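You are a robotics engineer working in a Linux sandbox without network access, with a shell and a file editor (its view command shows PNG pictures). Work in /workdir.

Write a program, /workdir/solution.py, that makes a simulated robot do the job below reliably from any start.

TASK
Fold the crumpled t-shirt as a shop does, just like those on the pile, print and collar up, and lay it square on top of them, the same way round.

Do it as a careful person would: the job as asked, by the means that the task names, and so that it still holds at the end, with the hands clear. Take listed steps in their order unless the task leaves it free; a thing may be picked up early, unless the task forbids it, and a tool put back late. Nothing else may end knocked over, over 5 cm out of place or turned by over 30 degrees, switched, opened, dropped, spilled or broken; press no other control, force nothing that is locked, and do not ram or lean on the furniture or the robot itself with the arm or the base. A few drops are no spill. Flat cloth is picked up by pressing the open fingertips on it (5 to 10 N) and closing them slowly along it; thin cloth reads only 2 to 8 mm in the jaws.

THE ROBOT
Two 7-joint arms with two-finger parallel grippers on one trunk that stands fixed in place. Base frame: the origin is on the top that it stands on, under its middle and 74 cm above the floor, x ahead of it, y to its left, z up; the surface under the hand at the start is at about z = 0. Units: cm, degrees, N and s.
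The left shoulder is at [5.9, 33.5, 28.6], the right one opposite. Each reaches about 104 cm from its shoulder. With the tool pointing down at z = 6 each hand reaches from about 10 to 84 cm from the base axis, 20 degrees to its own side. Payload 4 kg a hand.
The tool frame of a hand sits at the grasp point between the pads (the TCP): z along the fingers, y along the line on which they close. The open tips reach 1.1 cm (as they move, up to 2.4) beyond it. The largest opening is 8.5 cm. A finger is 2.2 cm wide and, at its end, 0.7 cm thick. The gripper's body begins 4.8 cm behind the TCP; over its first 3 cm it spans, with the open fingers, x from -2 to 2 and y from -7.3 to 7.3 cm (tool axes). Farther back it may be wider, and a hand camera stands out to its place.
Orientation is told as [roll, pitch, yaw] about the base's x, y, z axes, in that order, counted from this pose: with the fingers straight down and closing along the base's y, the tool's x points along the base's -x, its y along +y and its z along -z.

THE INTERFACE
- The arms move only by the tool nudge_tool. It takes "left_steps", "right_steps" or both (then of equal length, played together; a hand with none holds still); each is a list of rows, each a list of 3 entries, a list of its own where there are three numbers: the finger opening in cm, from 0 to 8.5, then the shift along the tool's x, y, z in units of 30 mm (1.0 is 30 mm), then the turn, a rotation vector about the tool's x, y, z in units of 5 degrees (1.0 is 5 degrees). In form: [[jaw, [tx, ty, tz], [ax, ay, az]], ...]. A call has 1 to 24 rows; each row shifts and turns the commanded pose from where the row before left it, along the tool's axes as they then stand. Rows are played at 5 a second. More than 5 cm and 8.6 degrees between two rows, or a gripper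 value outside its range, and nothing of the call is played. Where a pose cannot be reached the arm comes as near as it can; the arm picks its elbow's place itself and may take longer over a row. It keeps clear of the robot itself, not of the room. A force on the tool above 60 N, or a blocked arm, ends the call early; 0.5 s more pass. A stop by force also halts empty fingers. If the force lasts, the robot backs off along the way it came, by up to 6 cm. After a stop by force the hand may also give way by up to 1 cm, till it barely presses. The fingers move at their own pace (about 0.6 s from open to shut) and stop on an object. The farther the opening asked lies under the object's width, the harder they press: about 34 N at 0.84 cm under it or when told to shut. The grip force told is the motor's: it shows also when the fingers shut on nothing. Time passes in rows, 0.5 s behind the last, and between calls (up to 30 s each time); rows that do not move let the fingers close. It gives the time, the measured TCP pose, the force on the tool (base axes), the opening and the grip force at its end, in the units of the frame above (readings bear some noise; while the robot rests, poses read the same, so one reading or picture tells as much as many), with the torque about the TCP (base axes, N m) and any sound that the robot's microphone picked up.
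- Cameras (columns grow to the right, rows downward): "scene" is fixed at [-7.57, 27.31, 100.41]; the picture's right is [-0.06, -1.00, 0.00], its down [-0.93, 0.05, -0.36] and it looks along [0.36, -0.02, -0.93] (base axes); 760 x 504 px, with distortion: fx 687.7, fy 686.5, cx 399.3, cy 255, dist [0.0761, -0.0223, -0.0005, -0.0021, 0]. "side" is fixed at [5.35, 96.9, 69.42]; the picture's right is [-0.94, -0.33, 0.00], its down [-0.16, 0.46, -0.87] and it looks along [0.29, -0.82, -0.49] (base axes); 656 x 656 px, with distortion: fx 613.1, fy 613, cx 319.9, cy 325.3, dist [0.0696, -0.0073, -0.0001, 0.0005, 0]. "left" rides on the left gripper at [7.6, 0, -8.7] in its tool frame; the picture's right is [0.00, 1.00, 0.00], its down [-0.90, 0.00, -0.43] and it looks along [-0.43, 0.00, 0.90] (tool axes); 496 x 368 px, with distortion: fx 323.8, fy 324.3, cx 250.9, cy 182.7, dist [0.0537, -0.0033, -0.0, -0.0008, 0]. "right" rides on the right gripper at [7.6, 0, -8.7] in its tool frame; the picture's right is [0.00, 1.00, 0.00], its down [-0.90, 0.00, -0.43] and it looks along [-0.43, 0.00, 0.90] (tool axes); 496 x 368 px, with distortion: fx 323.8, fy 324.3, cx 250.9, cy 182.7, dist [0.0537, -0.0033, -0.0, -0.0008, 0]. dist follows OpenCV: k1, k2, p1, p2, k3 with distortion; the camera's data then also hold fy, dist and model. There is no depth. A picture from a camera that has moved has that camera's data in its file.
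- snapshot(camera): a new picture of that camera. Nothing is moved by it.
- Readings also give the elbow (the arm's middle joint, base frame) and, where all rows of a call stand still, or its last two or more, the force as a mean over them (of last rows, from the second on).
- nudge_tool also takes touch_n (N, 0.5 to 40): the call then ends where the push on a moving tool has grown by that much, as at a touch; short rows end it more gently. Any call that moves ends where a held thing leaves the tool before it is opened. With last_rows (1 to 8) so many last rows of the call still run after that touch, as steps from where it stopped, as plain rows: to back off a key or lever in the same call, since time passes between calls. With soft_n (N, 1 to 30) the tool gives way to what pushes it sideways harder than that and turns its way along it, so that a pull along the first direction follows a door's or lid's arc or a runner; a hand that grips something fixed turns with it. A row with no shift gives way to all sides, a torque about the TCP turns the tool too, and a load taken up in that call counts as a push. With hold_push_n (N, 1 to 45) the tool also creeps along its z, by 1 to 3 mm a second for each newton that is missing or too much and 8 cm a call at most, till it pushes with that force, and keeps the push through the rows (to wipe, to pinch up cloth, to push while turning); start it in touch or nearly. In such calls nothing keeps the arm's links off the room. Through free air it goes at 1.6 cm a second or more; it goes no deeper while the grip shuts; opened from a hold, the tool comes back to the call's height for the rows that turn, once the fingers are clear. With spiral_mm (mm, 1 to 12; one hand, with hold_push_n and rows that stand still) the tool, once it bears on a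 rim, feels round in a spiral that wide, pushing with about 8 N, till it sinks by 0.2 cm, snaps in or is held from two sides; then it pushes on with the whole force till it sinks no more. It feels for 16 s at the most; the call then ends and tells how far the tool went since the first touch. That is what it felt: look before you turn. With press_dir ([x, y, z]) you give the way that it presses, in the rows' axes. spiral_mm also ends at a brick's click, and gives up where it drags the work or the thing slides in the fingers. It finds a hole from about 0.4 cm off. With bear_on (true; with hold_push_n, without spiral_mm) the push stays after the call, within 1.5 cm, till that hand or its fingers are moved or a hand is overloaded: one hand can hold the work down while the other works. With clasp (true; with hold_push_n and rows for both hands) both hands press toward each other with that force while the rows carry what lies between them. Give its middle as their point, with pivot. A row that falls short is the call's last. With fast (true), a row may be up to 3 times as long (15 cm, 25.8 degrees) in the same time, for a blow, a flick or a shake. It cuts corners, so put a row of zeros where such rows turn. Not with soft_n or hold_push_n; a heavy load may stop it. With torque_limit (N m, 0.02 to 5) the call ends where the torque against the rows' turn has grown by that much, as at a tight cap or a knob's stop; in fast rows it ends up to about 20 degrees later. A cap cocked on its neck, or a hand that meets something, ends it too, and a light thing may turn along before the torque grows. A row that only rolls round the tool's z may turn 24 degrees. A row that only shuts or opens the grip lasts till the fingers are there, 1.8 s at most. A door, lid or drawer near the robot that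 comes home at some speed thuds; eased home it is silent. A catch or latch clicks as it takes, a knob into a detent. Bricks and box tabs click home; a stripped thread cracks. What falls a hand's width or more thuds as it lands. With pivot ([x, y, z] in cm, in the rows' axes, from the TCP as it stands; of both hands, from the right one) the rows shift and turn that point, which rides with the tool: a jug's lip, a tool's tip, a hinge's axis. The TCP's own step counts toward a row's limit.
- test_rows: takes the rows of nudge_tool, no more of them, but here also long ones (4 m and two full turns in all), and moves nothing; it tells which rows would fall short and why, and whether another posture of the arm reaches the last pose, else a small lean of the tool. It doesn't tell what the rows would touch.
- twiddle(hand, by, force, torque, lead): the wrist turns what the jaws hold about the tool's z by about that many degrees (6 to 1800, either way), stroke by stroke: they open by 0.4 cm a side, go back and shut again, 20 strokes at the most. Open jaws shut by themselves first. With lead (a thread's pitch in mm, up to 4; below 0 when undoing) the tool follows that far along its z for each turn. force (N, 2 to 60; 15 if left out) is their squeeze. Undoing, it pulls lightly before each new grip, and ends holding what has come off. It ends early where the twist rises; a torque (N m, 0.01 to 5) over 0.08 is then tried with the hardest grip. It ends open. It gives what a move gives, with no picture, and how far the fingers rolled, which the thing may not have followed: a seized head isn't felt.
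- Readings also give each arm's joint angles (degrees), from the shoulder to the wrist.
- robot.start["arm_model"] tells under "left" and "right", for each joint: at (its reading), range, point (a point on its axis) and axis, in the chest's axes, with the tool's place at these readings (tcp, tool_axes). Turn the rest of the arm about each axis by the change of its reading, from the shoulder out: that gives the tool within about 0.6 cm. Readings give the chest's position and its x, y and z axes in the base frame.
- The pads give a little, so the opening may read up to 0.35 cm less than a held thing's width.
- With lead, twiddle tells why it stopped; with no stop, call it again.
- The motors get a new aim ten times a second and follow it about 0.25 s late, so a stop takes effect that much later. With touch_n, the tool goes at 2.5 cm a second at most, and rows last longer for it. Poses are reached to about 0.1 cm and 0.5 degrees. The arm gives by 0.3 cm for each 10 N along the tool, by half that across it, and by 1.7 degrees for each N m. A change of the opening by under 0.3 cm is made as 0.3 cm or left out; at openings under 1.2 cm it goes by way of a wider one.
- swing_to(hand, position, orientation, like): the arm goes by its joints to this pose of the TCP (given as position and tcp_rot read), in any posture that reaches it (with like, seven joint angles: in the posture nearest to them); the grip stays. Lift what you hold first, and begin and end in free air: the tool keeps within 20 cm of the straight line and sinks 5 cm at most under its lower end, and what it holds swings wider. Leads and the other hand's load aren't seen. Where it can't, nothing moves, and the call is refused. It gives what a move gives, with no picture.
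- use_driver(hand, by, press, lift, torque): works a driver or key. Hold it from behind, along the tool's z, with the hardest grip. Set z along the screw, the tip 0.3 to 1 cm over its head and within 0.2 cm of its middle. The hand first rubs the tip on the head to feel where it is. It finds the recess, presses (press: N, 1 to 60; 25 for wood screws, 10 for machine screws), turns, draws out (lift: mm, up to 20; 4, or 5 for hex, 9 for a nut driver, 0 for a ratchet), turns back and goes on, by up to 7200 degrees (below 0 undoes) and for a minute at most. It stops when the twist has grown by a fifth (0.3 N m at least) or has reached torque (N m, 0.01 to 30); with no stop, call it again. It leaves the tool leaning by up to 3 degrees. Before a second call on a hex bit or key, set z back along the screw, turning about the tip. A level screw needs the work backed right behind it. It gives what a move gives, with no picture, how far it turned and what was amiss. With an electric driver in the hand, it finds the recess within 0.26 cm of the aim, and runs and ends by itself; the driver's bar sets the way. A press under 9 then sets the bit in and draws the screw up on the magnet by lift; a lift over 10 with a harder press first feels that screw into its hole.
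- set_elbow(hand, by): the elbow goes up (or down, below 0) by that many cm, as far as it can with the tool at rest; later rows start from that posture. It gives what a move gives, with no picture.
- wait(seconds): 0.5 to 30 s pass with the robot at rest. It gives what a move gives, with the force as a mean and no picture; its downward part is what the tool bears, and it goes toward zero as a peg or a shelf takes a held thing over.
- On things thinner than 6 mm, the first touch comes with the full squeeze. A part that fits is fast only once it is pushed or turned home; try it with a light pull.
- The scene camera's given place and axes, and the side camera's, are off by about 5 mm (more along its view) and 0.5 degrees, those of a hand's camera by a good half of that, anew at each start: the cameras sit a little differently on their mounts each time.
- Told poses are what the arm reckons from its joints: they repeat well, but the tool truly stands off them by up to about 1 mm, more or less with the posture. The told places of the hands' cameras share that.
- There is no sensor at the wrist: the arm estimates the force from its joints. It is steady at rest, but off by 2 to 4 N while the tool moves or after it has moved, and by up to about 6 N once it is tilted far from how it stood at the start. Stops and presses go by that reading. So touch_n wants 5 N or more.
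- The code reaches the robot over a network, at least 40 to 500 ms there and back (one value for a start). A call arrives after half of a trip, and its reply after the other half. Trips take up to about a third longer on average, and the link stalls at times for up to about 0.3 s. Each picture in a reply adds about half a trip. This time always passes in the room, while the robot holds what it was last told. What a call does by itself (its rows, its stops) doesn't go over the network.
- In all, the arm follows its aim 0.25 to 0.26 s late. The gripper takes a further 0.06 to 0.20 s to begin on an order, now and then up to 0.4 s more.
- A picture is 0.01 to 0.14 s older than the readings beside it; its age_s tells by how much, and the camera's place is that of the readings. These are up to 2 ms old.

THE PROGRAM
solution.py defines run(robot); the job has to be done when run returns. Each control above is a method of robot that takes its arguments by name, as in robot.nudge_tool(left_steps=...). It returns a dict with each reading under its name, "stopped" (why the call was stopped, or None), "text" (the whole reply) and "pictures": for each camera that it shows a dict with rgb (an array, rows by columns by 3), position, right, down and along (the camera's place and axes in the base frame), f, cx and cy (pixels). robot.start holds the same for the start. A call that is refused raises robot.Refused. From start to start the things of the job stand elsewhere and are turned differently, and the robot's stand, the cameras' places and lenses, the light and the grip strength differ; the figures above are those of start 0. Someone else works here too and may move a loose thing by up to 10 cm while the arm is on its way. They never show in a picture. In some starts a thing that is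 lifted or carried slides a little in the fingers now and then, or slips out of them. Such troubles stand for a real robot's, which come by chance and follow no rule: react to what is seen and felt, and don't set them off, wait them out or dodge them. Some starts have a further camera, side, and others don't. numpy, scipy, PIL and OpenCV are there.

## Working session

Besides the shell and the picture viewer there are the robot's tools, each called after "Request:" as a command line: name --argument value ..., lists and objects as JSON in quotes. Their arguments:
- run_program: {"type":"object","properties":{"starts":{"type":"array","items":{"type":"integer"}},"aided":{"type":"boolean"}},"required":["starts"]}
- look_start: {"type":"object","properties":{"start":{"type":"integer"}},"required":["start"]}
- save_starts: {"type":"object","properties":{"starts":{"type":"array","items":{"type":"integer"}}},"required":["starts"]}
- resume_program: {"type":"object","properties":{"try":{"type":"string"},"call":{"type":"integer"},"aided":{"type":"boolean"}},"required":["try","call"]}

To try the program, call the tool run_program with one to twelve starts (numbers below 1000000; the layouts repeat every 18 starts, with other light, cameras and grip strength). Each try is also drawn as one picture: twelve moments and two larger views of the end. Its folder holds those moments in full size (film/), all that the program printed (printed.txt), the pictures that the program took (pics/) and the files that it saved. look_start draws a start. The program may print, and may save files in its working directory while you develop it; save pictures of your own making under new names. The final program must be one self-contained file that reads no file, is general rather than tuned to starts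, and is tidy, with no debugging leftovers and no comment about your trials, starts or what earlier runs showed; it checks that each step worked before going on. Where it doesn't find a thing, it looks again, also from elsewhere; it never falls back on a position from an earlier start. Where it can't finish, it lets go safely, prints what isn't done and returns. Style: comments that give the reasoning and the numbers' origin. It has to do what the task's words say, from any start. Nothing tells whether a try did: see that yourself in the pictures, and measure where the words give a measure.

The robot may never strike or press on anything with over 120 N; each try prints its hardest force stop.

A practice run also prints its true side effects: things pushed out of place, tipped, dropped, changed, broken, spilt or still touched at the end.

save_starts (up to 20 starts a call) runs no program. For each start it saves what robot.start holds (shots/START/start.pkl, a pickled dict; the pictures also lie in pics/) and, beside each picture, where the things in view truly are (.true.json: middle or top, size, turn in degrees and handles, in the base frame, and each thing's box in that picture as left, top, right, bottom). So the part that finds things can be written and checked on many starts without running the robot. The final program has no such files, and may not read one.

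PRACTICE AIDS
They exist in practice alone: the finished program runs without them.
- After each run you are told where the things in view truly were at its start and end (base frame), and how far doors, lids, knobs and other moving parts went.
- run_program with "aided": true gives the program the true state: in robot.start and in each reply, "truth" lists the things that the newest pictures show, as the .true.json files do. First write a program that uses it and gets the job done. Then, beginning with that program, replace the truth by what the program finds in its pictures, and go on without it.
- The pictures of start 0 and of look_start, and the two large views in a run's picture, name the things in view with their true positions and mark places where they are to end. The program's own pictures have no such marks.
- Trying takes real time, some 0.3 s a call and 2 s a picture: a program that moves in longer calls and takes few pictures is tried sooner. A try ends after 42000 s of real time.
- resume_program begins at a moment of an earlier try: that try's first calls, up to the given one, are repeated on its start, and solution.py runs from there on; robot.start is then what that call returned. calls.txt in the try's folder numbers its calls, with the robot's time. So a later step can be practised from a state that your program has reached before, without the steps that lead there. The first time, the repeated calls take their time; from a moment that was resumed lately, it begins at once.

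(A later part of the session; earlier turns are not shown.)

```bash
cd /workdir && cat dev/f_*.py dev/harness.py dev/x3.py t_tow.py t_lay.py build.sh dv.py
```

```text
# ---------------------------------------------------------------- finding the pile and the shirt

DISC_RADIUS = 4.68  # of the print's blue disc, measured on the pile's shirts
RING = 3.5 * heading(np.arange(0, 360, 20)).T


def blue_pixels(rgb):
    r, g, b = np.moveaxis(cv2.GaussianBlur(np.asarray(rgb, np.float32), (0, 0), 1.0), -1, 0)
    return (b - g > 0.13 * b + 2) & (g - r > 0.2 * g) & (b > 45)


def read_prints(cam, centre, half, z):
    """Every whole print, taken to lie on the level z: (middle of its disc, bearing of the collar, radius)."""
    chart = Chart(centre, half, 5)
    rgb, free, blue, cloth = chart.warp(cam, z, cam['rgb'], ~cam['hidden'], blue_pixels(cam['rgb']), cloth_pixels(cam['rgb']))
    xy, found = chart.cells(), []
    blobs, count = ndimage.label(shrink(grow(blue * free > 0.5, 5), 5))
    for i in 1 + np.flatnonzero(np.bincount(blobs.ravel())[1:] > 20 * chart.scale ** 2):
        hull = cv2.convexHull(xy[blobs == i].astype(np.float32))
        moments, reach = cv2.moments(hull), cv2.minEnclosingCircle(hull)[1]
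        middle, radius = np.array([moments['m10'], moments['m01']]) / moments['m00'], np.sqrt(moments['m00'] / np.pi)
        if not (3.5 < reach < 6.2 and radius > 0.85 * reach):
            continue
        # The text is a bar paler than the cloth, just beyond the disc on the side away from the collar.
        red = rgb[..., 0] / np.maximum(rgb[..., 1], 1)
        pale = np.clip((red - np.median(red[cloth > 0.5])) / 0.3, 0, 1) * (free > 0.5)
        bar = np.array([(x, y) for x in np.arange(-5, 5.1, 0.5) for y in (-0.4, 0, 0.4)])

        def contrast(a, d):
            rows = [chart.read(pale, middle + (bar - (0, d + e)) @ turn2(a - 90).T).mean() for e in (0, -1.3, 1.4)]
            return rows[0] - max(rows[1:]), a, d

        _, a, d = max(contrast(a, d) for a in range(0, 360, 5) for d in radius * np.arange(1.2, 1.6, 0.1))
        strength, a, d = max(contrast(a + b, d + e) for b in range(-6, 7) for e in (-0.3, 0, 0.3))
        if strength > 0.3:
            found.append((middle, a + 2, reach))  # the letters' weight slants the bar by 2 degrees
    return found


class Pile:
    """The top shirt of the pile; its y axis points to the collar."""
    size = np.array([18.9, 22.9])
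    DISC_AT = -2.25  # where a folded shirt's print lies along its length

    def __init__(self, disc_middle, collar, top):
        self.collar, self.top, self.axes = collar, top, turn2(collar - 90)
        self.centre = disc_middle - self.DISC_AT * heading(collar)

    def local(self, xy):
        return (xy - self.centre) @ self.axes

    def world(self, xy):
        return self.centre + np.asarray(xy) @ self.axes.T

    def box(self, margin):
        return self.world(np.array([(-1, -1), (1, -1), (1, 1), (-1, 1)]) * (self.size / 2 + margin))

    def covers(self, cam):
        """The pixels of a picture that the pile may fill; its lower shirts stand out by up to a centimetre."""
        outline = project(cam, [at(xy, z) for xy in self.box(0.9) for z in (0, self.top - 1)])
        mask = np.zeros(cam['hidden'].shape, np.uint8)
        if outline.min() > -5e3:
            cv2.fillConvexPoly(mask, cv2.convexHull(outline.astype(np.int32)), 1)
        return mask > 0


def piles_in(cam, centre, half):
    """The prints that lie well above the table, in the middle of a cloth rectangle of a folded shirt's size."""
    found, cloth = [], ndimage.binary_fill_holes(cloth_pixels(cam['rgb']))
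    for middle, collar, radius in read_prints(cam, centre, half, 6):
        # A print that looks larger than it is lies nearer to the camera.
        eye, nearer = cam['position'], DISC_RADIUS / radius
        top = eye[2] - (eye[2] - 6) * nearer
        level = (top + 6) / 2 if eye[2] < 55 else 6
        pile = Pile(eye[:2] + (middle - eye[:2]) * (eye[2] - level) / (eye[2] - 6), collar, level)
        ring = np.vstack([np.linspace(a, b, 8) for a, b in zip(pile.box(-2.8), np.roll(pile.box(-2.8), 1, 0))])
        u, v = project(cam, np.c_[ring, np.full(len(ring), level)]).T
        seen = ndimage.map_coordinates((~cam['hidden']).astype(float), [v, u], order=0) > 0
        if seen.mean() > 0.6 and ndimage.map_coordinates(cloth.astype(float), [v, u], order=0)[seen].mean() > 0.7:
            found.append(pile)
    return found


class Sighting:
    """The shirt as seen from above, put together from one or more pictures."""

    def __init__(self, room, cams, near, z=0.5):
        self.chart = chart = Chart(near, 62, 4)
        self.known, cloth, self.blue = np.zeros((3, chart.n, chart.n), bool)
        self.rgb = np.zeros((chart.n, chart.n, 3), np.float32)
        on_table = grow(chart.fill(room.corners), 10 * chart.scale)
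        for cam in cams:
            pile = room.pile.covers(cam)
            teal = cloth_pixels(cam['rgb']) & ~pile
            free = ~cam['hidden'] | teal  # nothing on the robot is teal
            rgb, free, teal, blue = chart.warp(cam, z, cam['rgb'], free, teal, blue_pixels(cam['rgb']) & teal)
            new = (free > 0.99) & ~self.known
            self.rgb[new], cloth[new], self.blue[new] = rgb[new], teal[new] > 0.5, blue[new] > 0.5
            self.known |= new
        # White and orange of the print are holes in the teal; a gap in the cloth that shows the table is larger.
        parts, count = ndimage.label(grow(shrink(cloth & on_table, 2), 2))
        sizes = np.bincount(parts.ravel(), minlength=2)[1:] / chart.scale ** 2
        self.mask = ndimage.binary_fill_holes(grow(parts == 1 + sizes.argmax(), 2) & cloth) if sizes.max() > 100 else parts < 0
        self.blue &= shrink(self.mask, 2)
        self.area = self.mask.sum() / chart.scale ** 2
        self.points = chart.cells()[self.mask]
        self.cut_off = chart.cells()[grow(self.mask, 2) & ~self.known]
        if self.area:
            self.centre = self.points.mean(0)
            contours = cv2.findContours(self.mask.astype(np.uint8), cv2.RETR_EXTERNAL, cv2.CHAIN_APPROX_NONE)[0]
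            self.outline = chart.world(max(contours, key=len)[:, 0])
            prints = [p for cam in cams for p in read_prints(cam, self.centre, 30, z) if chart.read(self.blue, p[0][None] + RING).mean() > 0.5]
            self.print = prints[0] if prints else None

    def inside(self, xy, margin):
        """The nearest point that lies this far inside the outline."""
        core = self.chart.cells()[shrink(self.mask, margin * self.chart.scale)]
        return core[np.linalg.norm(core - xy, axis=1).argmin()]

    def tip_near(self, xy, radius=5.):
        """The outline's sharpest point within this radius, and the direction from it into the cloth."""
        apart = np.linalg.norm(self.outline - xy, axis=1)
        nearby = self.outline[apart <= max(radius, apart.min())]
        inside = np.linalg.norm(self.points[::3] - nearby[:, None], axis=-1) < 5
        best = inside.sum(1).argmin()
        return nearby[best], unit(self.points[::3][inside[best]].mean(0) - nearby[best])


def note_pile(room, cam):
    """Someone may have moved the pile: take it from any picture that shows it well."""
    found = [p for p in piles_in(cam, room.pile.centre, 26) if np.linalg.norm(p.centre - room.pile.centre) < 14]
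    if found:
        room.pile = min(found, key=lambda p: np.linalg.norm(p.centre - room.pile.centre))
    return bool(found)


def survey(arms):
    """Finds the table and the pile; returns where the shirt is."""
    room, pictures = arms.room, arms.robot.start['pictures']
    cams = [arms.mark(name, pictures[name]) for name in ('scene', 'side', 'left', 'right') if name in pictures]
    for cam in cams:
        room.add(cam)
        room.fit()
    chart, visited = room.chart, []
    cells = chart.cells()
    for _ in range(9):
        piles = [p for cam in cams[::-1] for p in piles_in(cam, room.corners.mean(0), 80)]
        room.pile = piles[0] if piles else None
        on_table = grow(chart.fill(room.corners), 4)
        seen, cloth = np.zeros((2, chart.n, chart.n))
        for cam in cams:
            free = ~cam['hidden'] & ~(room.pile.covers(cam) if room.pile else False)
            free, teal = chart.warp(cam, 2, free, cloth_pixels(cam['rgb']) & free)
            seen, cloth = seen + free, cloth + teal
        parts, count = ndimage.label(shrink(on_table & (cloth > 0.5 * seen + 0.1), 1))
        blobs = sorted((cells[parts == i + 1] for i in range(count)), key=len, reverse=True)
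        blobs = [b.mean(0) for b in blobs if len(b) > 25]
        if room.pile and blobs:
            return blobs[0]
        # Something is missing: look at any cloth not yet seen from above, then at the largest unseen part of the table.
        unseen = ndimage.uniform_filter((grow(on_table, 8) & (seen < 0.5)) + 0.01 * on_table, 31) * shrink(on_table, 10)
        for place in visited:
            unseen[np.linalg.norm(cells - place, axis=-1) < 18] = 0
        places = [b for b in blobs if all(np.linalg.norm(b - v) > 12 for v in visited)]
        visited.append(places[0] if places else cells.reshape(-1, 2)[unseen.argmax()])
        cams.append(look_at(arms, patch(visited[-1], 24)))
        room.fit()
    raise Trouble('the %s was not found' % ('shirt' if room.pile else 'pile'))


def see_shirt(arms, points, z=0.5, heights=(52, 60, 68)):
    """Looks at the shirt from above, again and from elsewhere till all of it has been seen."""
    room, cams, near = arms.room, [], points.mean(0)[:2]
    for attempt in range(4):
        cams.append(look_at(arms, points, heights, avoid=[c['position'] for c in cams]))
        room.fit()
        note_pile(room, cams[-1])
        shirt = Sighting(room, cams, near, z)
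        if shirt.area and len(shirt.cut_off) < 24:
            return shirt
        if shirt.area:
            points = np.vstack([patch(xy, 7) for xy in shirt.cut_off[::1 + len(shirt.cut_off) // 5]] + [patch(shirt.centre, 8)])
        else:
            points = patch(near + 18 * heading(120 * attempt), 25)
    if shirt.area:
        return shirt
    raise Trouble('the shirt was not found')


# The right half of the flat shirt, measured from above: x across, y toward the collar, 0 at the neck's middle.
HALF = np.array([(0, 0), (3.5, 0.2), (5.2, 1.0), (13.5, -2.8), (24.2, -10), (19, -18), (15.8, -16.6), (15.8, -41.2)])
PATTERN = np.vstack([HALF, HALF[:0:-1] * (-1, 1)])
HALF_WIDTH, LENGTH, DISC = 15.8, 41.2, np.array([0, -12.2])


class Fit:
    """The pattern laid over a sighting so that as much of their outlines agree as can. Folds only take cloth
    away from the pattern, so outline that falls inside it costs nothing and outline outside it does."""
    sheet = Chart((0, -20), 60, 4)
    inside = sheet.fill(PATTERN)
    distance = (ndimage.distance_transform_edt(~inside) - ndimage.distance_transform_edt(inside)) / sheet.scale

    def __init__(self, shirt):
        """A print that shows whole holds the pattern, to within about 1 cm and 5 degrees."""
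        self.shirt, edge = shirt, shirt.outline[::3]

        def agreement(pose):
            return self.merit(self.sheet.read(self.distance, (edge - pose[:2]) @ turn2(pose[2])), 0.9).mean()

        def loss(pose):
            if not shirt.print:
                return -agreement(pose)
            off = pose[:2] + turn2(pose[2]) @ DISC - shirt.print[0]
            return -agreement(pose) + 0.1 * (off @ off + (wrap(pose[2] + 90 - shirt.print[1]) / 8) ** 2)

        starts = self.guesses(edge) if not shirt.print else \
            [np.r_[shirt.print[0] - DISC[1] * heading(shirt.print[1]), shirt.print[1] - 90 + a] for a in (-5, 0, 5)]
        best = min((minimize(loss, p, method='Nelder-Mead',
                             options=dict(initial_simplex=p + np.eye(4, 3) * (1, 1, 3), xatol=.05, fatol=2e-4))
                    for p in starts), key=lambda r: r.fun)
        self.agreement = agreement(best.x)
        self.place(best.x[:2], best.x[2] + 90)

    def place(self, neck, collar):
        self.neck, self.collar, self.axes = neck, collar, turn2(collar - 90)
        self.outline = self.local(self.shirt.outline)

    def square_up(self, sides):
        """Turns the frame about the print till the folds on these sides run along it. Returns how far out each
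        fold lies, from the shoulder to the hem."""
        ys = np.arange(-6, -37, -3.)
        for _ in range(3):
            folds = {s: np.array([self.side_at(s, y) for y in ys]) for s in sides}
            collar = self.collar - np.degrees(np.mean([np.polyfit(ys, s * folds[s], 1)[0] for s in sides]))
            self.place(self.shirt.print[0] - DISC[1] * heading(collar), collar)
        return folds

    def guesses(self, edge):
        grid, trials = Chart(self.shirt.centre, 50, 1), []
        drawn = np.zeros((grid.n, grid.n), np.float32)
        np.add.at(drawn, tuple(np.clip(np.round(grid.pixel(edge)), 0, grid.n - 1).astype(int).T[::-1]), 1)
        wide, offsets = self.merit(self.distance, 1.4), Chart((0, 0), 68, 1).cells()
        for angle in range(0, 360, 6):
            scores = cv2.matchTemplate(self.sheet.read(wide, offsets @ turn2(angle) + (0, -20)), drawn, cv2.TM_CCORR)
            row, column = np.unravel_index(scores.argmax(), scores.shape)
            middle = self.shirt.centre - (np.array([column, row]) - (len(scores) - 1) / 2)
            trials.append((scores.max(), *(middle + 20 * heading(angle + 90)), angle))
        return [np.array(t[1:]) for t in sorted(trials, reverse=True)[:5]]

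    @staticmethod
    def merit(distance, width):
        return np.exp(-(distance / width) ** 2 / 2) - 0.35 * np.clip(distance - 1, 0, 5)

    def world(self, xy):
        return self.neck + np.asarray(xy, float) @ self.axes.T

    def local(self, xy):
        return (xy - self.neck) @ self.axes

    def shown(self, *corners, within=1.5):
        """The part of this run of the pattern's outline that the sighting's outline follows."""
        points = self.world(np.vstack([np.linspace(a, b, 2 + int(np.linalg.norm(np.subtract(a, b)))) for a, b in zip(corners, corners[1:])]))
        return (np.linalg.norm(points[:, None] - self.shirt.outline, axis=-1).min(1) < within).mean()

    def side_at(self, side, y):
        """How far out the cloth reaches on this side (1 or -1) at this y."""
        near = self.outline[abs(self.outline[:, 1] - y) < 1]
        return (side * near[:, 0]).max() if len(near) else 0.

    def end_at(self, end, x):
        """The y that the cloth reaches at this x, toward the collar (1) or the hem (-1)."""
        near = self.outline[abs(self.outline[:, 0] - x) < 1]
        return end * (end * near[:, 1]).max() if len(near) else -20.

    def farthest(self, direction, near, radius):
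        """The outline's point round `near` that lies farthest in this direction."""
        apart = np.linalg.norm(self.outline - near, axis=1)
        nearby = self.outline[apart <= max(radius, apart.min() + 2)]
        reach = nearby @ unit(direction)
        return nearby[reach > reach.max() - 0.4].mean(0)


# ======== development harness (not part of the final program)
import time as _time, pickle as _pickle, traceback as _tb, sys as _sys, builtins as _bi
_log = open('log.txt', 'w'); _t0 = _time.time(); _count = [0]
def print(*a):
    _log.write(' '.join(map(str, a)) + '\n'); _log.flush()
class _Spy:
    def __init__(s, r): s._r = r; s.start = r.start; s.Refused = r.Refused; s.truth = r.start.get('truth')
    def __getattr__(s, name):
        def call(**kw):
            _count[0] += 1
            try: l = getattr(s._r, name)(**kw)
            except s.Refused as e:
                _count[0] -= 1; print('   REFUSED', name, str(e)[:300]); raise
            if l.get('truth'): s.truth = l['truth']
            opts = {k: (len(v) if k.endswith('steps') else np.round(v).tolist() if k == 'like' else v) for k, v in kw.items() if k not in ('position', 'orientation')}
            print(f"   #{_count[0]} {name} {opts} t={l.get('t')} real={_time.time()-_t0:.0f} {l.get('stopped') or ''}")
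            if 't' in l:
                for x in l['text'].splitlines():
                    if not x.startswith(('t:', 'left_', 'right_', 'chest')) and 'allow a turn' not in x: print('      !!', x)
                for h in HANDS:
                    if h + '_steps' in kw or kw.get('hand') == h:
                        print('       ', h, l[h + '_position'], l[h + '_tcp_rot'], 'F', l[h + '_force'], 'gap', l[h + '_finger_gap'], l[h + '_finger_force'], 'q', np.round(l[h + '_joint angles']).astype(int).tolist())
                for t in l.get('truth') or []:
                    if 'neck' in t and name == 'nudge_tool': print('        truth', t['own_corners'], t['neck'], t['lies_open'], t['top_z'])
            return l
        return call
_picture = Arms.picture
def _saving_picture(self, name):
    cam = _picture(self, name)
    _pickle.dump(dict(cam, rgb=cam['rgb'].clip(0, 255).astype(np.uint8), hidden=np.packbits(cam['hidden']), truth=self.robot.truth, name=name), open('cam%03d.pkl' % _count[0], 'wb'))
    return cam
Arms.picture = _saving_picture
_run = run
def run(robot):
    try: _run(_Spy(robot))
    except Exception:
        print(_tb.format_exc()); _bi.print(_tb.format_exc()[-400:])


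IDS = {4524:0,4508:1,5403:2,3779:3,3679:4,4477:5,5431:6,4182:7,4554:8,4551:9,4596:10,4594:11,4712:12,4515:13,4127:14,4560:15,4577:16,3880:17}
def note(*a): print(*a)
_n = [0]
def look(arms, points, z=0.5, **options):
    shirt = see_shirt(arms, points, z, **options)
    t = [t for t in arms.robot.truth or [] if 'neck' in t]
    print('SEE', _n[0], 'area %.0f blue %.0f' % (shirt.area, shirt.blue.sum() / 16), t and [t[0][k] for k in ('lies_open', 'own_corners', 'neck', 'top_z')]); _n[0] += 1
    return shirt
_job = run
def run(robot):
    k = IDS[int(round(robot.start['left_position'][0] * 100))]
    V.update({0: dict(hem='A', side='X', half='hem', hands=2, lean=35),
              2: dict(hem='B', side='Y', half='hem', hands=1, lean=35),
              3: dict(hem='C', side='X', half='collar', hands=2, lean=35),
              4: dict(hem='A', side='Y', half='collar', hands=1, lean=35),
              5: dict(hem='C', side='X', half='hem', hands=2, lean=20),
              6: dict(hem='B', side='Y', half='collar', hands=2, lean=20),
              7: dict(hem='A', side='X', half='collar', hands=2, lean=20),
              9: dict(hem='C', side='X', half='hem', hands=1, lean=45),
              12: dict(hem='B', side='X', half='hem', hands=2, lean=45),
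              15: dict(hem='C', side='Y', half='collar', hands=1, lean=35),
              17: dict(hem='A', side='Y', half='hem', hands=2, lean=35)}.get(k, {}))
    CLOSE_ROWS[:] = [[1, 1, .75, .5, .25, 0, 0], [1, .66, .33, 0], [1, .5, 0]][k % 3]
    print('VARIANT', k, V, CLOSE_ROWS)
    room = Room()
    arms = Arms(robot, room)
    near = survey(arms)
    shirt = look(arms, patch(near, 20), 1.5)
    room.ease = Ease(room)
    put_on_pile(arms, fold(arms, spread_out(arms, shirt)))
    look_at(arms, patch(room.pile.centre, 16, room.pile.top + 2), heights=(38, 44))
    print('SEE end', robot.truth)
# which strip poses can be towed to the pile directly?
from dv import *
import sys
def note(*a): pass
for s in map(int,sys.argv[1:]):
    room,_=room_of(s); room.waiting={h:drawn_in(room,h) for h in HANDS}; room.ease=E=Ease(room); pile=room.pile; t0=time.time()
    rows=[[*pile.world((0,y)),z,pile.collar+180] for y,z in [(14.45,.7),(14.45,13)]+[(y,6.2+z) for y,z in Tow.CLIMB]]
    out=[]
    for hands in itertools.permutations(HANDS):
        ways=edge_ways(pile.world([(-6.8,14.45),(6.8,14.45)]),pile.collar+180,rows[1:])
        best=[]
        for a in (90,-90):
          for b in (90,-90):
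            c=Carry(room,[Track(h,w,np.full(len(w.tips),pile.collar+y),np.zeros(2)) for h,w,y in zip(hands,[Way(np.vstack([w.tips[:1],w.tips]),0,0,0,np.vstack([w.wish[:1],w.wish])) for w in ways],(a,b))])
            for t in c.tracks: t.leans[0]=t.leans[1]
            best.append((round(float(c.least_slack()),1),a,b,[t.leans[[1,-1]].astype(int).tolist() for t in c.tracks]))
        out.append((hands[0],max(best)))
    print(s,'%.1fs'%(time.time()-t0),max(out,key=lambda o:o[1][0]))
from dv import *
ims=[]
for s in range(18):
    room,t=room_of(s); d=Draw(room,f'{s} collar {wrap(room.pile.collar):.0f} at {room.pile.centre.round()}')
    cv2.circle(d.im,tuple(d.px(t['centre'][:2])),25,(255,0,0),1)
    d.im=cv2.resize(d.im,(330,330),interpolation=cv2.INTER_AREA); ims.append(d.im)
tile(ims,6,'view/a.png')
#!/bin/bash
cd /workdir; cat dev/[a-h]_*.py "$@" dev/harness.py > solution.py; python3 -c "import ast;ast.parse(open('solution.py').read())"
import glob,pickle
for _f in sorted(glob.glob('/workdir/dev/[a-h]_*.py')): exec(open(_f).read())
def loadcam(f):
    c=pickle.load(open(f,'rb')); h,w=c['rgb'].shape[:2]
    c['hidden']=np.unpackbits(c['hidden'])[:h*w].reshape(h,w)>0; c['rgb']=c['rgb'].astype(np.float32); return c
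def startcams(i):
    d=pickle.load(open(f'/workdir/shots/{i}/start.pkl','rb')); J={h:d[h+'_joint angles'] for h in HANDS}
    return {c:dict(p,rgb=balanced(p['rgb']),hidden=hidden_by_robot(p,c,J)) for c,p in d['pictures'].items()}
def tile(ims,cols,f):
    h=max(i.shape[0] for i in ims); w=max(i.shape[1] for i in ims)
    ims=[np.pad(np.clip(i,0,255).astype(np.uint8),((0,h-i.shape[0]),(0,w-i.shape[1]),(0,0))) for i in ims]
    ims+= [ims[0]*0]*(-len(ims)%cols)
    cv2.imwrite(f,np.vstack([np.hstack(ims[i:i+cols]) for i in range(0,len(ims),cols)])[:,:,::-1])
import json,time
def truth_of(s):
    T={}
    for f in sorted(glob.glob(f'/workdir/shots/{s}/pics/*.true.json')):
        for t in json.load(open(f))['things']: T[tuple(t['centre'])]=t
    return list(T.values())
def room_of(s):
    import os
    f=f'/tmp/room{s}.pkl'
    room=Room()
    if os.path.exists(f): room.__dict__.update(pickle.load(open(f,'rb')))
    else:
        for c in list(startcams(s).values())+[loadcam(f) for f in sorted(glob.glob(f'/workdir/runs/007_start{s}/cam*.pkl'))]: room.add(c); room.fit()
        pickle.dump({k:v for k,v in room.__dict__.items() if k not in('chart','waiting')},open(f,'wb'))
    T=truth_of(s); P=[t for t in T if 'folded' in t['name']]
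    t=max(P,key=lambda t:t['centre'][2]) if P else dict(centre=[.9,52.1],yaw=74)
    room.pile=Pile(np.array(t['centre'][:2])-2.25*heading(t['yaw']+90),t['yaw']+90,6.2)
    return room,[t for t in T if 'neck' in t][0]
class Draw:
    def __init__(s,room,title=''):
        s.im=np.full((450,450,3),255,np.uint8); s.poly(room.corners,(150,150,150)); s.poly(room.pile.box(0),(0,150,150))
        s.line([room.pile.centre,room.pile.centre+11*heading(room.pile.collar)],(0,150,150))
        for p in((6,33),(6,-33),(0,0)): cv2.circle(s.im,tuple(s.px(p)),12,(0,0,0),1)
        n,o=room.sides[room.back]; t=np.array([-n[1],n[0]]); s.line([n*(o+2)-t*90,n*(o+2)+t*90],(150,80,0))
        cv2.putText(s.im,title,(3,14),0,.45,(0,0,0),1)
    def px(s,p): p=np.asarray(p,float); return np.stack([225-p[...,1]*2.5,270-p[...,0]*2.5],-1).astype(np.int32)
    def poly(s,p,c): cv2.polylines(s.im,[s.px(np.asarray(p)[:,:2])],True,c,1)
    def line(s,p,c): cv2.polylines(s.im,[s.px(np.asarray(p)[:,:2])],False,c,1)
    def carry(s,c):
        for t in c.tracks:
            col=(255,0,0) if t.hand=='left' else (0,0,255); s.line(t.tips,col); cv2.circle(s.im,tuple(s.px(t.tips[0,:2])),3,col,-1)
```

```bash
cd /workdir && cat dev/g_*.py dev/h_*.py
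```

```text
# ---------------------------------------------------------------- handling cloth

CLOSE_ROWS = [1, 1, 1, .75, .5, .25, 0]  # three rows for the press to build up, then the slow closing


def pinch(arms, carry, opening):
    """Brings the hands to the start of their tracks and pinches the cloth there; True if all hold some."""
    arms.travel(carry.approach)
    arms.jaw.update({h: opening for h in carry.hands})
    # Aimed just over the cloth; the press itself finds it.
    arms.must_play({h: [(p + 3 * UP, R), (p, R)] for h, [(p, R)] in carry.paths(0, 1).items()})
    arms.work_jaws({h: [opening * part for part in CLOSE_ROWS] for h in carry.hands}, hold_push_n=7)
    weak = [h for h in holding(arms, carry.hands) if arms.state[h + '_finger_force'] < 12]
    if weak:
        arms.work_jaws({h: [0.35, 0] for h in weak})
    return holding(arms, carry.hands) == carry.hands


def holding(arms, hands):
    """Empty jaws read 0; the thinnest pinch of this cloth reads 1.5 mm."""
    return [h for h in hands if arms.gap(h) > 0.09]


def let_go(arms, hands, away=(0, 0), opening=2.4):
    """Opens a little, so that the fingers do not shove the cloth, and draws them up and away."""
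    arms.work_jaws({h: [opening] for h in hands})
    paths = {}
    for h in hands:
        p, R = arms.pose(h)
        back = -2 * R[:, 2] + at(away, 0)
        paths[h] = [(p + back, R), (p + back + max(4, APPROACH + TIP - 2 - p[2]) * UP, R)]
    arms.play(paths)


def carry_out(arms, carry, toward, opening):
    """Pinches, follows the tracks and lets go; True if the cloth was held all the way."""
    held = pinch(arms, carry, opening)
    if held:
        arms.must_play(carry.paths(1), stride=3)
        held = holding(arms, carry.hands) == carry.hands
    let_go(arms, carry.hands, held * heading(toward))
    return held


def set_down(arms, hand):
    """After a slip: the hand that still holds the shirt lowers it alone, well inside the table."""
    room, (p, R), tip = arms.room, arms.pose(hand), arms.tip(hand)
    lean = unit(-R[:2, 2]) * np.degrees(np.arccos(min(1, -R[2, 2])))
    yaw = told_angles((leaned(0, lean) @ TOOL_DOWN).T @ R)[2]
    places = Chart(tip[:2], 40, 0.25).cells().reshape(-1, 2)
    cost = np.maximum(16 - np.min(room.elbow_room(places), 0), 0) + np.linalg.norm(places - tip[:2], axis=1) / 12
    for place in places[np.argsort(cost + room.ease.low(hand, places))[:40:4]]:
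        over = at(place, tip[2])
        tips = np.vstack([np.linspace(tip, over, 4), np.linspace(over, at(place, 5), 5)[1:]])
        carry = Carry(room, [Track(hand, Way(tips, 0, 0), np.full(len(tips), yaw), lean)])
        if carry.slack > 0 and arms.find_ways(carry.rest, making_way=False) is not None:
            arms.travel(carry.rest)
            arms.play(carry.paths(1))
            break
    let_go(arms, [hand])


class Ease:
    """Maps of how far a hand must lean to work at a place: on the table, and at the height of a hanging shirt."""

    def __init__(self, room):
        self.chart, self.maps = Chart((10, 0), 96, 0.25), {}
        cells = self.chart.cells()
        near = room.elbow_room(cells)[1] > -16
        for hand, z in itertools.product(HANDS, (1, 42)):
            xy = cells[near]
            out, cost = unit(xy - SHOULDER[hand][:2]), np.full(len(xy), 20.)
            for lean, side in itertools.product((0, -15, 15, -30, 30, -45, 45), (60, 180, 300)):
                R = leaned(bearing(out.T) + side, out * lean)
                room_left = slack(room, hand, joints_for(hand, np.c_[xy, np.full(len(xy), z)], R))
                cost = np.minimum(cost, (lean / (25 if z < 9 else 45)) ** 2 + np.maximum(2 - room_left, 0) ** 2)
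            self.maps[hand, z] = np.full(near.shape, 20.)
            self.maps[hand, z][near] = cost

    def low(self, hand, xy):
        return self.chart.read(self.maps[hand, 1], np.atleast_2d(xy))

    def high(self, hand, xy):
        return self.chart.read(self.maps[hand, 42], np.atleast_2d(xy))

    def both(self, left, right):
        """For the two hands at once; the left had better be on the left."""
        crossed = abs(wrap(bearing(np.atleast_2d(right - left).T) + 90))
        return self.low('left', left) + self.low('right', right) + (np.maximum(crossed - 70, 0) / 40) ** 2

    def pair(self, first, second):
        return np.minimum(self.both(first, second), self.both(second, first))


class Lay:
    """Lifting the shirt by one or two points till it hangs, and laying it out by drawing it over the table.
    The lay's own frame has its origin where the hands end, and y toward where they go.

    points, closings: where the jaws pinch, and along which bearings they close.
    out: the bearing from the cloth to the held edge. Drawn that way, the shirt keeps its face up.
    span: the hands' distance with the edge taut; felt by force unless `known`.
    shape: the outline, in the lay's frame, that the cloth will have; its last `spare` cm need no room.
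    lean: how far the hands had best lean ahead at the end, to let the pinched pleat lie down."""
    TOP = 8  # index of the point at which the shirt hangs and is stretched
    DRAG = 5  # how far the far end is drawn over the table, which pulls out its folds

    def __init__(self, points, closings, out, span, shape, flips=(False, True), known=False, splay=None,
                 lean=0, play=30, spare=0):
        self.points, self.closings, self.out, self.span = np.array(points), closings, out, span
        self.flips, self.known, self.splay, self.lean, self.play = flips, known, splay, lean, play
        self.shape = np.minimum(shape, (99, 2))
        self.depth, self.two = -self.shape[:, 1].min(), len(points) == 2
        needed, chart = np.maximum(self.shape, (-99, spare - self.depth)), Chart(self.shape.mean(0), 40, 0.2)
        self.cover = np.vstack([chart.cells()[chart.fill(needed)], needed])
        self.run = self.depth + self.DRAG - spare / 2

    def ways(self, end, toward, flip):
        n, turn = heading(toward), wrap(toward - self.out - 180 * flip)
        middle, edge = self.points.mean(0), self.points[-1] - self.points[0]
        apart = np.linalg.norm(edge)
        height, top = self.depth + 3, end - n * self.run
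        over = middle - heading(self.out) * self.depth / 3 + 0.15 * (top - middle)
        loose = (min(apart, self.span) - 1 if self.known else np.clip(apart, 20, 0.75 * self.span)) if self.two else 0
        # Columns: the middle of the held edge, its height, the hands' distance, the part of the turn made.
        keys = np.array([[*middle, 0.5, apart, 0], [*(0.85 * middle + 0.15 * over), 7, 0.7 * apart + 0.3 * loose, 0],
                         [*over, 0.85 * height, loose, 0.15], [*top, height, loose, 1], [*top, height, self.span, 1],
                         [*end, 1.5, self.span, 1]])
        steps = np.array([0, 1, 4, 7, self.TOP, 14])
        index = np.arange(steps[-1] + 1)
        rows = np.array([np.interp(index, steps, column) for column in keys.T]).T
        along = heading(bearing(edge) + turn * rows[:, 4]).T * rows[:, 3:4] / 2
        wish = np.interp(index, (self.TOP + 1, 13), (0, self.lean))[:, None] * n
        ways = []
        for sign, closing in zip((-1, 1), self.closings):
            turns = turn * rows[:, 4]
            if self.splay:  # a crumpled corner is untwisted till it points out of the cloth
                into = bearing(-n * heading(self.splay)[0] - sign * unit(along[-1]) * heading(self.splay)[1])
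                turns = turns + wrap(into - closing - turn) * np.minimum(index / 5, 1)
            ways.append(Way(np.c_[rows[:, :2] + sign * along, rows[:, 2]], turns, closing, self.play, wish))
        return ways

    def placements(self, room, merit):
        """(cost, end, toward, flip, hands), those with the most room and the least turning first."""
        ends = np.array([(x, y) for x in range(-60, 91, 3) for y in range(-90, 91, 3)], float)
        ends = ends[np.min(room.elbow_room(ends), 0) > 1]
        ease, options, line = room.ease, [], bearing(self.points[-1] - self.points[0])
        far = self.cover[:, 1].min()
        landing = self.cover[self.cover[:, 1] < far + 8] - (0, self.DRAG)
        for toward in room.angle + np.arange(0, 360, 15):
            n, axes = heading(toward), turn2(toward - 90)
            blocked, edge = room.elbow_room(ends[:, None] + self.cover @ axes.T)
            start = room.elbow_room(ends[:, None] + landing @ axes.T)[0]
            cost = 7 * (np.maximum(3 - blocked, 0) ** 2).mean(1) + 2 * (np.maximum(6 - edge, 0) ** 2).mean(1) ** 0.8 \
                + 0.2 * (np.maximum(1 - start, 0) ** 2).mean(1) + (merit(ends, toward) if merit else 0)
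            for flip, hands in itertools.product(self.flips, itertools.permutations(HANDS, len(self.points))):
                turn = wrap(toward - self.out - 180 * flip)
                total, half = cost + (turn / 150) ** 2, heading(line + turn) * self.span / 2
                for hand, sign, point in zip(hands, (-1, 1), self.points):
                    total = total + ease.low(hand, ends + sign * half) + ease.low(hand, point) \
                        + ease.high(hand, ends + sign * half - n * self.run)
                if self.two:  # the left hand had better stay on the left all through the turn
                    crossed = abs(wrap(line + np.linspace(0, turn, 5) + (90 if hands[0] == 'left' else -90)))
                    total = total + ((np.maximum(crossed - 70, 0) / 40) ** 2)[[0, -1]].sum() + 20 * (crossed.max() > 150)
                options += [(total[i], ends[i], toward, flip, hands) for i in np.argsort(total)[:25]]
        return sorted(options, key=lambda o: o[0])

    def plan(self, arms, merit=None, check=None):
        """`merit` adds what comes next to the cost of the placements; `check` does so thoroughly for the few
        that are tried. True if one was found."""
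        room, best, tried, checked = arms.room, None, [], 0
        for cost, end, toward, flip, hands in self.placements(room, merit):
            if any((flip, hands) == o[2:] and np.linalg.norm(end - o[0]) + abs(wrap(toward - o[1])) / 3 < 8 for o in tried):
                continue
            if len(tried) >= 45 or checked >= 10 or (best and (cost + 2 > best[0] or checked >= 6)):
                break
            tried.append((end, toward, flip, hands))
            ways = self.ways(end, toward, flip)
            curtain = np.linspace(ways[0].tips, ways[-1].tips, 9)[:, 3:, :2].reshape(-1, 1, 2)
            if (np.linalg.norm(curtain - [(0, 0), (6, 33), (6, -33)], axis=-1) < (5, 7, 7)).any():
                continue
            carry = plan_carry(room, ways, [hands], tries=2)
            if carry and arms.find_ways(carry.approach) is not None:
                cost += carry.strain / 3 + (check(end, toward) if check else 0)
                checked += 1
                if cost < (best[0] if best else np.inf):
                    best = cost, carry, end, toward, flip
        if best:
            self.cost, self.carry, self.end, self.toward, self.flip = best
        return best is not None

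    def perform(self, arms):
        """True if the shirt was held all the way. Leaves in `expected` the points where to look for it."""
        carry, hands = self.carry, self.carry.hands
        self.expected = self.covered(self.points.mean(0), self.out)
        if not pinch(arms, carry, 3.5):
            let_go(arms, hands)
            return False
        for first, end in ((1, self.TOP), (self.TOP, self.TOP + 1), (self.TOP + 1, None)):
            if first == self.TOP and self.two and not self.known:
                self.stretch(arms)
            else:
                arms.must_play(carry.paths(first, end), stride=3.2 if self.known and not end else 4.4)
            held = holding(arms, hands)
            if len(held) < len(hands):
                if held and end:
                    set_down(arms, held[0])
                else:
                    let_go(arms, hands)
                self.expected = patch(arms.tip((held or hands)[0])[:2], 24)
                return False
        let_go(arms, hands, heading(self.toward))
        self.expected = self.covered(self.end, self.toward)
        return True

    def covered(self, end, toward):
        middle = self.cover.mean(0)
        xy = end + (middle + 1.12 * (np.vstack([self.cover, self.shape]) - middle)) @ turn2(toward - 90).T
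        return np.c_[xy, np.zeros(len(xy))]

    def stretch(self, arms):
        """Apart till the edge is taut; the stop comes 0.25 s late, and that much is given back."""
        carry = self.carry
        arms.play(carry.paths(self.TOP, self.TOP + 1), stride=1.5, touch_n=5)
        apart = arms.tip(carry.hands[1]) - arms.tip(carry.hands[0])
        held = np.linalg.norm(apart) - (2 if arms.state['stopped'] else 0)
        note('span %.1f' % held)  #DBG
        for t, sign in zip(carry.tracks, (1, -1)):
            t.tips[self.TOP:] += sign * unit(apart) * (self.span - held) / 2


def edge_ways(points, out, rows, play=0):
    """Ways for two points of a taut edge. The rows tell x, y and z of its middle and the bearing that it faces;
    the hands lean ahead by 22 degrees at the end, to let the pinched pleat lie down."""
    rows, half = np.array(rows), (points[1] - points[0]) / 2
    index, turns = np.arange(len(rows)), rows[:, 3] - out
    halves = np.array([turn2(t) @ (half + 0.2 * unit(half) * (i > 0)) for i, t in enumerate(turns)])
    wish = np.interp(index, index[[-5, -2]], (0, 22))[:, None] * heading(rows[:, 3]).T
    return [Way(np.c_[rows[:, :2] + sign * halves, rows[:, 2]], turns, out, play, wish) for sign in (-1, 1)]


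def straight(start, out, profile):
    return [[*(start + ahead * heading(out)), z, out] for ahead, z in profile]


def tuck_ways(points, out, drag):
    """Folding a flap under: lifted by the fold line and inward, the flap is drawn in; brought down outward,
    the body rolls over it. The flap on the other side stays on the table, whose weight keeps it shut."""
    return edge_ways(points, out, straight(points.mean(0), out, [
        (0, .5), (-1.5, 3), (-5, 7), (-8.5, 11.5), (-12.5, 16), (-9.5, 12.5), (-7 + .3 * drag, 9.5), (-4 + .6 * drag, 6),
        (-1.5 + .8 * drag, 3.5), (drag - .8, 2), (drag - .8, 1.2)]), play=15)


class Tow:
    """The last fold and the way to the pile. The cloth takes no crease, so the side folds spring open wherever
    they hang free. Two hands therefore hold the fold line only so high that both ends still rest on the table,
    like a tent; they take it round to the pile's collar side and draw it straight up on to the pile, whose edge
    combs the lower half flat."""
    HEIGHT = 13  # twice the pile's height
    ARM = 10  # how far behind the hands the part lies that rests on the table; the tent turns about it
    FOOT = np.array([(x, y) for x in (-9, 0, 9) for y in (ARM, 4, -3.5)])  # the tent's ground plan round that point
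    TUCK = [(0, .7), (-1.5, 3.5), (-6, 9), (-11, 14.5), (-5, 14.5), (1, 13.5)]
    CLIMB = [(8, 8), (2, 7), (-4, 5), (-9.2, 2.8), (-9.2, 2)]  # along the pile and above it; the fold ends 2.5 cm ahead

    def __init__(self, points, out):
        self.points, self.out = np.array(points), out
        self.lift = straight(self.points.mean(0), out, self.TUCK)
        self.pivot = np.array(self.lift[-1][:2]) - self.ARM * heading(out)

    def courses(self, room):
        """(cost, rows) of ways to the front of the pile, the best first: clear of things, with little sliding sideways."""
        pile, found = room.pile, []
        side, final = np.sign(pile.local(self.pivot)[0]), self.out + wrap(pile.collar + 180 - self.out)
        for gap, corner, part, late in itertools.product((13, 11.5, 10), (None, (20, 18), (14, 22)),
                                                         (-0.3, 0, 0.3, 0.6, 1), (1, 0.6)):
            goal = pile.world((0, pile.size[1] / 2 + gap))
            stops = np.array([self.pivot] + ([pile.world((side * corner[0], corner[1]))] if corner else []) + [goal])
            length = np.r_[0, np.cumsum(np.linalg.norm(np.diff(stops, axis=0), axis=1))]
            t, middle = np.linspace(0, 1, 11), self.out + part * (final - self.out)
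            done = np.minimum(t / (1 - 0.4 * late), 1) * length[-1]
            pivots = np.array([np.interp(done, length, column) for column in stops.T]).T
            facing = np.interp(t, (0, 0.3, 0.6, 1), (self.out, middle, middle, final))
            blocked, edge = room.elbow_room(np.array([p + self.FOOT @ turn2(a - 90).T for p, a in zip(pivots, facing)]))
            steps = np.diff(pivots, axis=0)
            sliding = (np.linalg.norm(steps, axis=1) * (wrap(bearing(steps.T) - facing[1:]) / 90) ** 2).sum()
            cost = (np.maximum(1 - blocked, 0) ** 2).sum() / 12 + (np.maximum(1 - edge, 0) ** 2).sum() / 12 \
                + sliding / 12 + length[-1] / 40 + abs(np.diff(facing)).sum() / 90
            found.append((cost, np.c_[pivots + self.ARM * heading(facing).T, np.full(len(t), self.HEIGHT), facing][1:]))
        return sorted(found, key=lambda c: c[0])

    def plan(self, room, tries=3):
        pile, tried = room.pile, []
        for cost, rows in self.courses(room):
            if any(abs(rows - other).max(0) @ (1, 1, 0, 0.2) < 6 for other in tried):
                continue
            tried.append(rows)
            climb = [[*pile.world((0, y)), pile.top + z, rows[-1, 3]] for y, z in self.CLIMB]
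            self.carry = plan_carry(room, edge_ways(self.points, self.out, np.vstack([self.lift, rows, climb])), tries=4)
            if self.carry:
                self.cost = cost + self.carry.strain / 3
                return True
            if len(tried) >= tries:
                break
        return False


# ---------------------------------------------------------------- the job

V = dict(hem='A', side='X', half='hem', hands=1, lean=35)
FOLD_AT = 9.4  # the side folds, from the middle: half the pile's width
SIDES = (-1, 1)


def note(*what):
    pass


def hem_lay(fit, flip):
    inset, closing = {'A': ((2., 2.), 45), 'B': ((2.5, 1.4), 0), 'C': ((1.5, 2.3), 90)}[V['hem']]
    corners = [fit.farthest((s, -1), (s * HALF_WIDTH, -LENGTH), 5) for s in SIDES]
    points = [fit.shirt.inside(fit.world(c + np.multiply(inset, (-s, 1))), 1.2) for c, s in zip(corners, SIDES)]
    out = bearing(points[1] - points[0]) - 90
    return Lay(points, [out + 90 - s * closing for s in SIDES], out, 30,
               cover_of((PATTERN + (0, LENGTH - 2)) * (0.95, -1)), flips=(flip,), lean=(V['lean'], V['lean']), play=15)


def corner_lay(shirt, places, span=47, depth=30):
    """By the two tips near these places."""
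    tips, intos = zip(*(shirt.tip_near(p) for p in places))
    points = [tip + 2.8 * into for tip, into in zip(tips, intos)]
    out = bearing(points[1] - points[0]) + 90
    out += 180 * ((shirt.centre - points[0]) @ heading(out) > 0)
    return Lay(points, [bearing(into) for into in intos], out, span,
               cover_of([(-23, 1), (23, 1), (16, -8), (16, -depth), (-16, -depth), (-16, -8)]), splay=60)


def tip_lay(shirt, place):
    """By the one tip near this place; whatever then trails is a corner."""
    tip, into = shirt.tip_near(place)
    return Lay([tip + 2.8 * into], [bearing(into)], bearing(-into), 0,
               cover_of([(-3, 2), (3, 2), (11, -22), (9, -43), (-9, -43), (-11, -22)]), flips=(False,), play=45)


def side_fold_ways(world, collar, side, corner, sleeve, second):
    inset = {'X': (2.2, 1.8), 'Y': (1.4, 2.6)}[V['side']]
    points = np.array([corner + (-side * inset[0], inset[1]), sleeve - (side * 2.5, 0)])
    # The pleat in the jaws takes up some cloth, so the hands stop that much short of the mirrored place.
    targets = points * (-1, 1) + (side * (2 * FOLD_AT + 1.0), 0)
    return fold_ways(world(points), world(targets), [collar + 90 * (V['side'] == 'X')] * 2, (0.5, 1.8 + 0.7 * second),
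                     (V['lean'], V['lean']))


def half_fold_ways(world, collar, middle, hem, xs):
    if V['half'] == 'hem':
        points, targets = [(middle + x, hem + 2.2) for x in xs], [(middle + x, -4.5) for x in xs]
    else:
        points, targets = [(middle + x, -2.6) for x in xs], [(middle + x, -38.6) for x in xs]
    ways = fold_ways(world(points), world(targets), [collar] * len(xs), (1., 3.), (0, V['lean']))
    return ways


def folding_cost(room, ends, toward):
    """How awkward the three folds would be after a hem lay that ends at these places."""
    def place(x, y):
        return ends + np.array([x, -(y + LENGTH - 2)]) @ turn2(toward - 90).T

    return (sum(room.ease.pair([place(14 * s, -39), place(6 * s, -39)], [place(21 * s, -11), place(-2 * s, -11)]) for s in SIDES)
            + room.ease.pair([place(-6, -39), place(-6, -4)], [place(6, -39), place(6, -4)]))


def folding_check(room, end, toward):
    def world(xy):
        return end - (np.asarray(xy) + (0, LENGTH - 2)) @ turn2(toward - 90).T

    cost = 0
    for ways in [side_fold_ways(world, toward + 180, s, np.array([s * HALF_WIDTH, -LENGTH]), np.array([s * 23, -10.]), 0) for s in SIDES] \
            + [half_fold_ways(world, toward + 180, 0, -LENGTH, (-6.3, 6.3))]:
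        carry = plan_carry(room, ways, tries=1)
        cost += carry.strain / 6 if carry else 6
    return cost


def lies_flat(fit):
    sides = [fit.side_at(s, y) for s in SIDES for y in (-20, -26, -32)]
    hem = [fit.end_at(-1, x) for x in (-9, 0, 9)]
    note('flat?', np.round(sides, 1), np.round(hem, 1), round(fit.shown(*PATTERN[[-3, -2, -1, 0, 1, 2, 3]], within=1.8), 2))
    return (fit.shown(*PATTERN[[-3, -2, -1, 0, 1, 2, 3]], within=1.8) > 0.85 and min(sides) > HALF_WIDTH - 2.5
            and max(hem) < 4.5 - LENGTH)


def next_lay(room, shirt, fit, rounds):
    """The first of the promising lays for which there is room."""
    face_up = shirt.blue.sum() > 4 * shirt.chart.scale ** 2
    hem = fit.shown((-HALF_WIDTH, -LENGTH), (HALF_WIDTH, -LENGTH), within=1.8)
    note('agreement %.2f hem %.2f face_up %s' % (fit.agreement, hem, face_up))
    if fit.agreement > 0.4 and (hem > 0.8 or lies_flat(fit)):
        lay = hem_lay(fit, face_up)
        if lay.plan(room, lambda ends, toward: folding_cost(room, ends, toward), lambda end, toward: folding_check(room, end, toward)):
            return lay, 'hem'
    sleeves = fit.world([(-23, -10), (23, -10)])
    hull = cv2.convexHull(shirt.outline.astype(np.float32))[:, 0]
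    ends = hull[list(np.unravel_index(np.linalg.norm(hull[:, None] - hull, axis=-1).argmax(), (len(hull),) * 2))]
    if shirt.area > 760 and fit.agreement > 0.4 and np.linalg.norm(sleeves[:, None] - shirt.outline, axis=-1).min(1).max() < 7:
        ends = sleeves
    if np.linalg.norm(ends[0] - ends[1]) > 33:
        lay = corner_lay(shirt, ends)
        if lay.plan(room):
            return lay, 'corners'
    for place in sorted(ends, key=lambda p: -np.linalg.norm(p - shirt.centre)):
        lay = tip_lay(shirt, place)
        if lay.plan(room, lambda ends, toward: 2 * room.ease.pair([ends], [ends - 38 * heading(toward)])):
            return lay, 'tip'
    raise Trouble('no corner of the shirt is within reach')


def look(arms, points, z=0.5, **options):
    return see_shirt(arms, points, z, **options)


def spread_out(arms, shirt):
    """Lays the shirt out again and again till it is flat and face down."""
    for rounds in range(7):
        fit = Fit(shirt)
        if shirt.area > 1100 and lies_flat(fit) and shirt.blue.sum() < 4 * shirt.chart.scale ** 2:
            return fit
        lay, kind = next_lay(arms.room, shirt, fit, rounds)
        note('LAY', kind, 'cost %.1f' % lay.cost, lay.end, lay.toward, 'flip', lay.flip, 'strain %.1f slack %.1f' % (lay.carry.strain, lay.carry.slack))
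        note('held', lay.perform(arms), getattr(lay, 'held', None))
        shirt = look(arms, lay.expected)
    raise Trouble('the shirt would not lie flat')


def strip_report(fit):
    note('STRIP', [np.round([fit.side_at(s, y) for y in (-4, -10, -16, -22, -28, -34, -38)], 1).tolist() for s in SIDES],
         np.round([fit.end_at(-1, x) for x in (-6, 0, 6)], 1), np.round([fit.end_at(1, x) for x in (-6, 0, 6)], 1))


def outline_points(fit):
    xy = fit.shirt.centre + 1.1 * (fit.shirt.outline[::20] - fit.shirt.centre)
    return np.c_[xy, np.zeros(len(xy))]


def fold(arms, fit):
    room = arms.room
    for second, side in enumerate(SIDES):
        for attempt in range(2):
            corner = fit.farthest((side, -1), (side * HALF_WIDTH, -LENGTH), 6)
            sleeve = fit.farthest((side, 0), (side * 22, -10), 7)
            ways = side_fold_ways(fit.world, fit.collar, side, corner, sleeve, second)
            carry = plan_carry(room, ways)
            note('SIDE', side, corner.round(1), sleeve.round(1), carry and (round(carry.strain, 1), [t.leans[[0, -1]].round().tolist() for t in carry.tracks]))
            if not carry:
                for w in ways:
                    w.play = 45
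                carry = plan_carry(room, ways, tries=6)
            held = all(c and fold_over(arms, c) for c in ([carry] if carry else [plan_carry(room, [w]) for w in ways]))
            fit = Fit(look(arms, outline_points(fit), 1.), fit)
            strip_report(fit)
            if held:
                break
    middle = np.mean([fit.side_at(1, y) - fit.side_at(-1, y) for y in (-36, -33)]) / 2
    for attempt in range(2):
        hem = max(fit.end_at(-1, middle + x) for x in (-6, 6))
        carry = plan_carry(room, half_fold_ways(fit.world, fit.collar, middle, hem, (-6.3, 6.3))) \
            or plan_carry(room, half_fold_ways(fit.world, fit.collar, middle, hem, (0,)))
        note('HALF', middle, hem, carry.hands, round(carry.strain, 1), [t.leans[[0, -1]].round().tolist() for t in carry.tracks])
        if fold_over(arms, carry):
            break
    fit.shirt = look(arms, outline_points(fit), 1.5)
    fit.outline = fit.local(fit.shirt.outline)
    strip_report(fit)
    return fit


def put_on_pile(arms, fit):
    room, flip = arms.room, V['half'] == 'hem'
    note_pile(room, look_at(arms, patch(room.pile.centre, 16, room.pile.top), heights=(38, 44)))
    end = -1 if flip else 1
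    edge = np.mean([fit.end_at(end, x) for x in (-5, 0, 5)])
    middle = np.mean([fit.side_at(1, y) - fit.side_at(-1, y) for y in edge - end * np.array([3, 5, 7])]) / 2
    for xs in ((-6.2, 6.2), (0,))[2 - V['hands']:]:
        lay = Lay(fit.world([(middle + x, edge - 2 * end) for x in xs]), [fit.collar] * len(xs), fit.collar + 180 * flip, 2 * xs[-1],
                  cover_of([(-9, 2), (9, 2), (9, -20), (-9, -20)]), known=True, lean=(0, V['lean']), play=0, level=room.pile.top, thick=1., drag=3)
        lay.end, lay.toward = room.pile.world((0, -10)), room.pile.collar + 180
        lay.carry = lay.carry_to(room, lay.end, lay.toward, flip) or lay.carry_to(room, lay.end, lay.toward, flip, long_way=True)
        if lay.carry:
            break
    note('CARRY', lay.carry.hands, round(lay.carry.strain, 1), [t.leans[[0, -1]].round().tolist() for t in lay.carry.tracks])
    note('held', lay.perform(arms, 4.))


def run(robot):
    room = Room()
    arms = Arms(robot, room)
    near = survey(arms)
    shirt = look(arms, patch(near, 20), 1.5)
    room.ease = Ease(room)
    put_on_pile(arms, fold(arms, spread_out(arms, shirt)))
```

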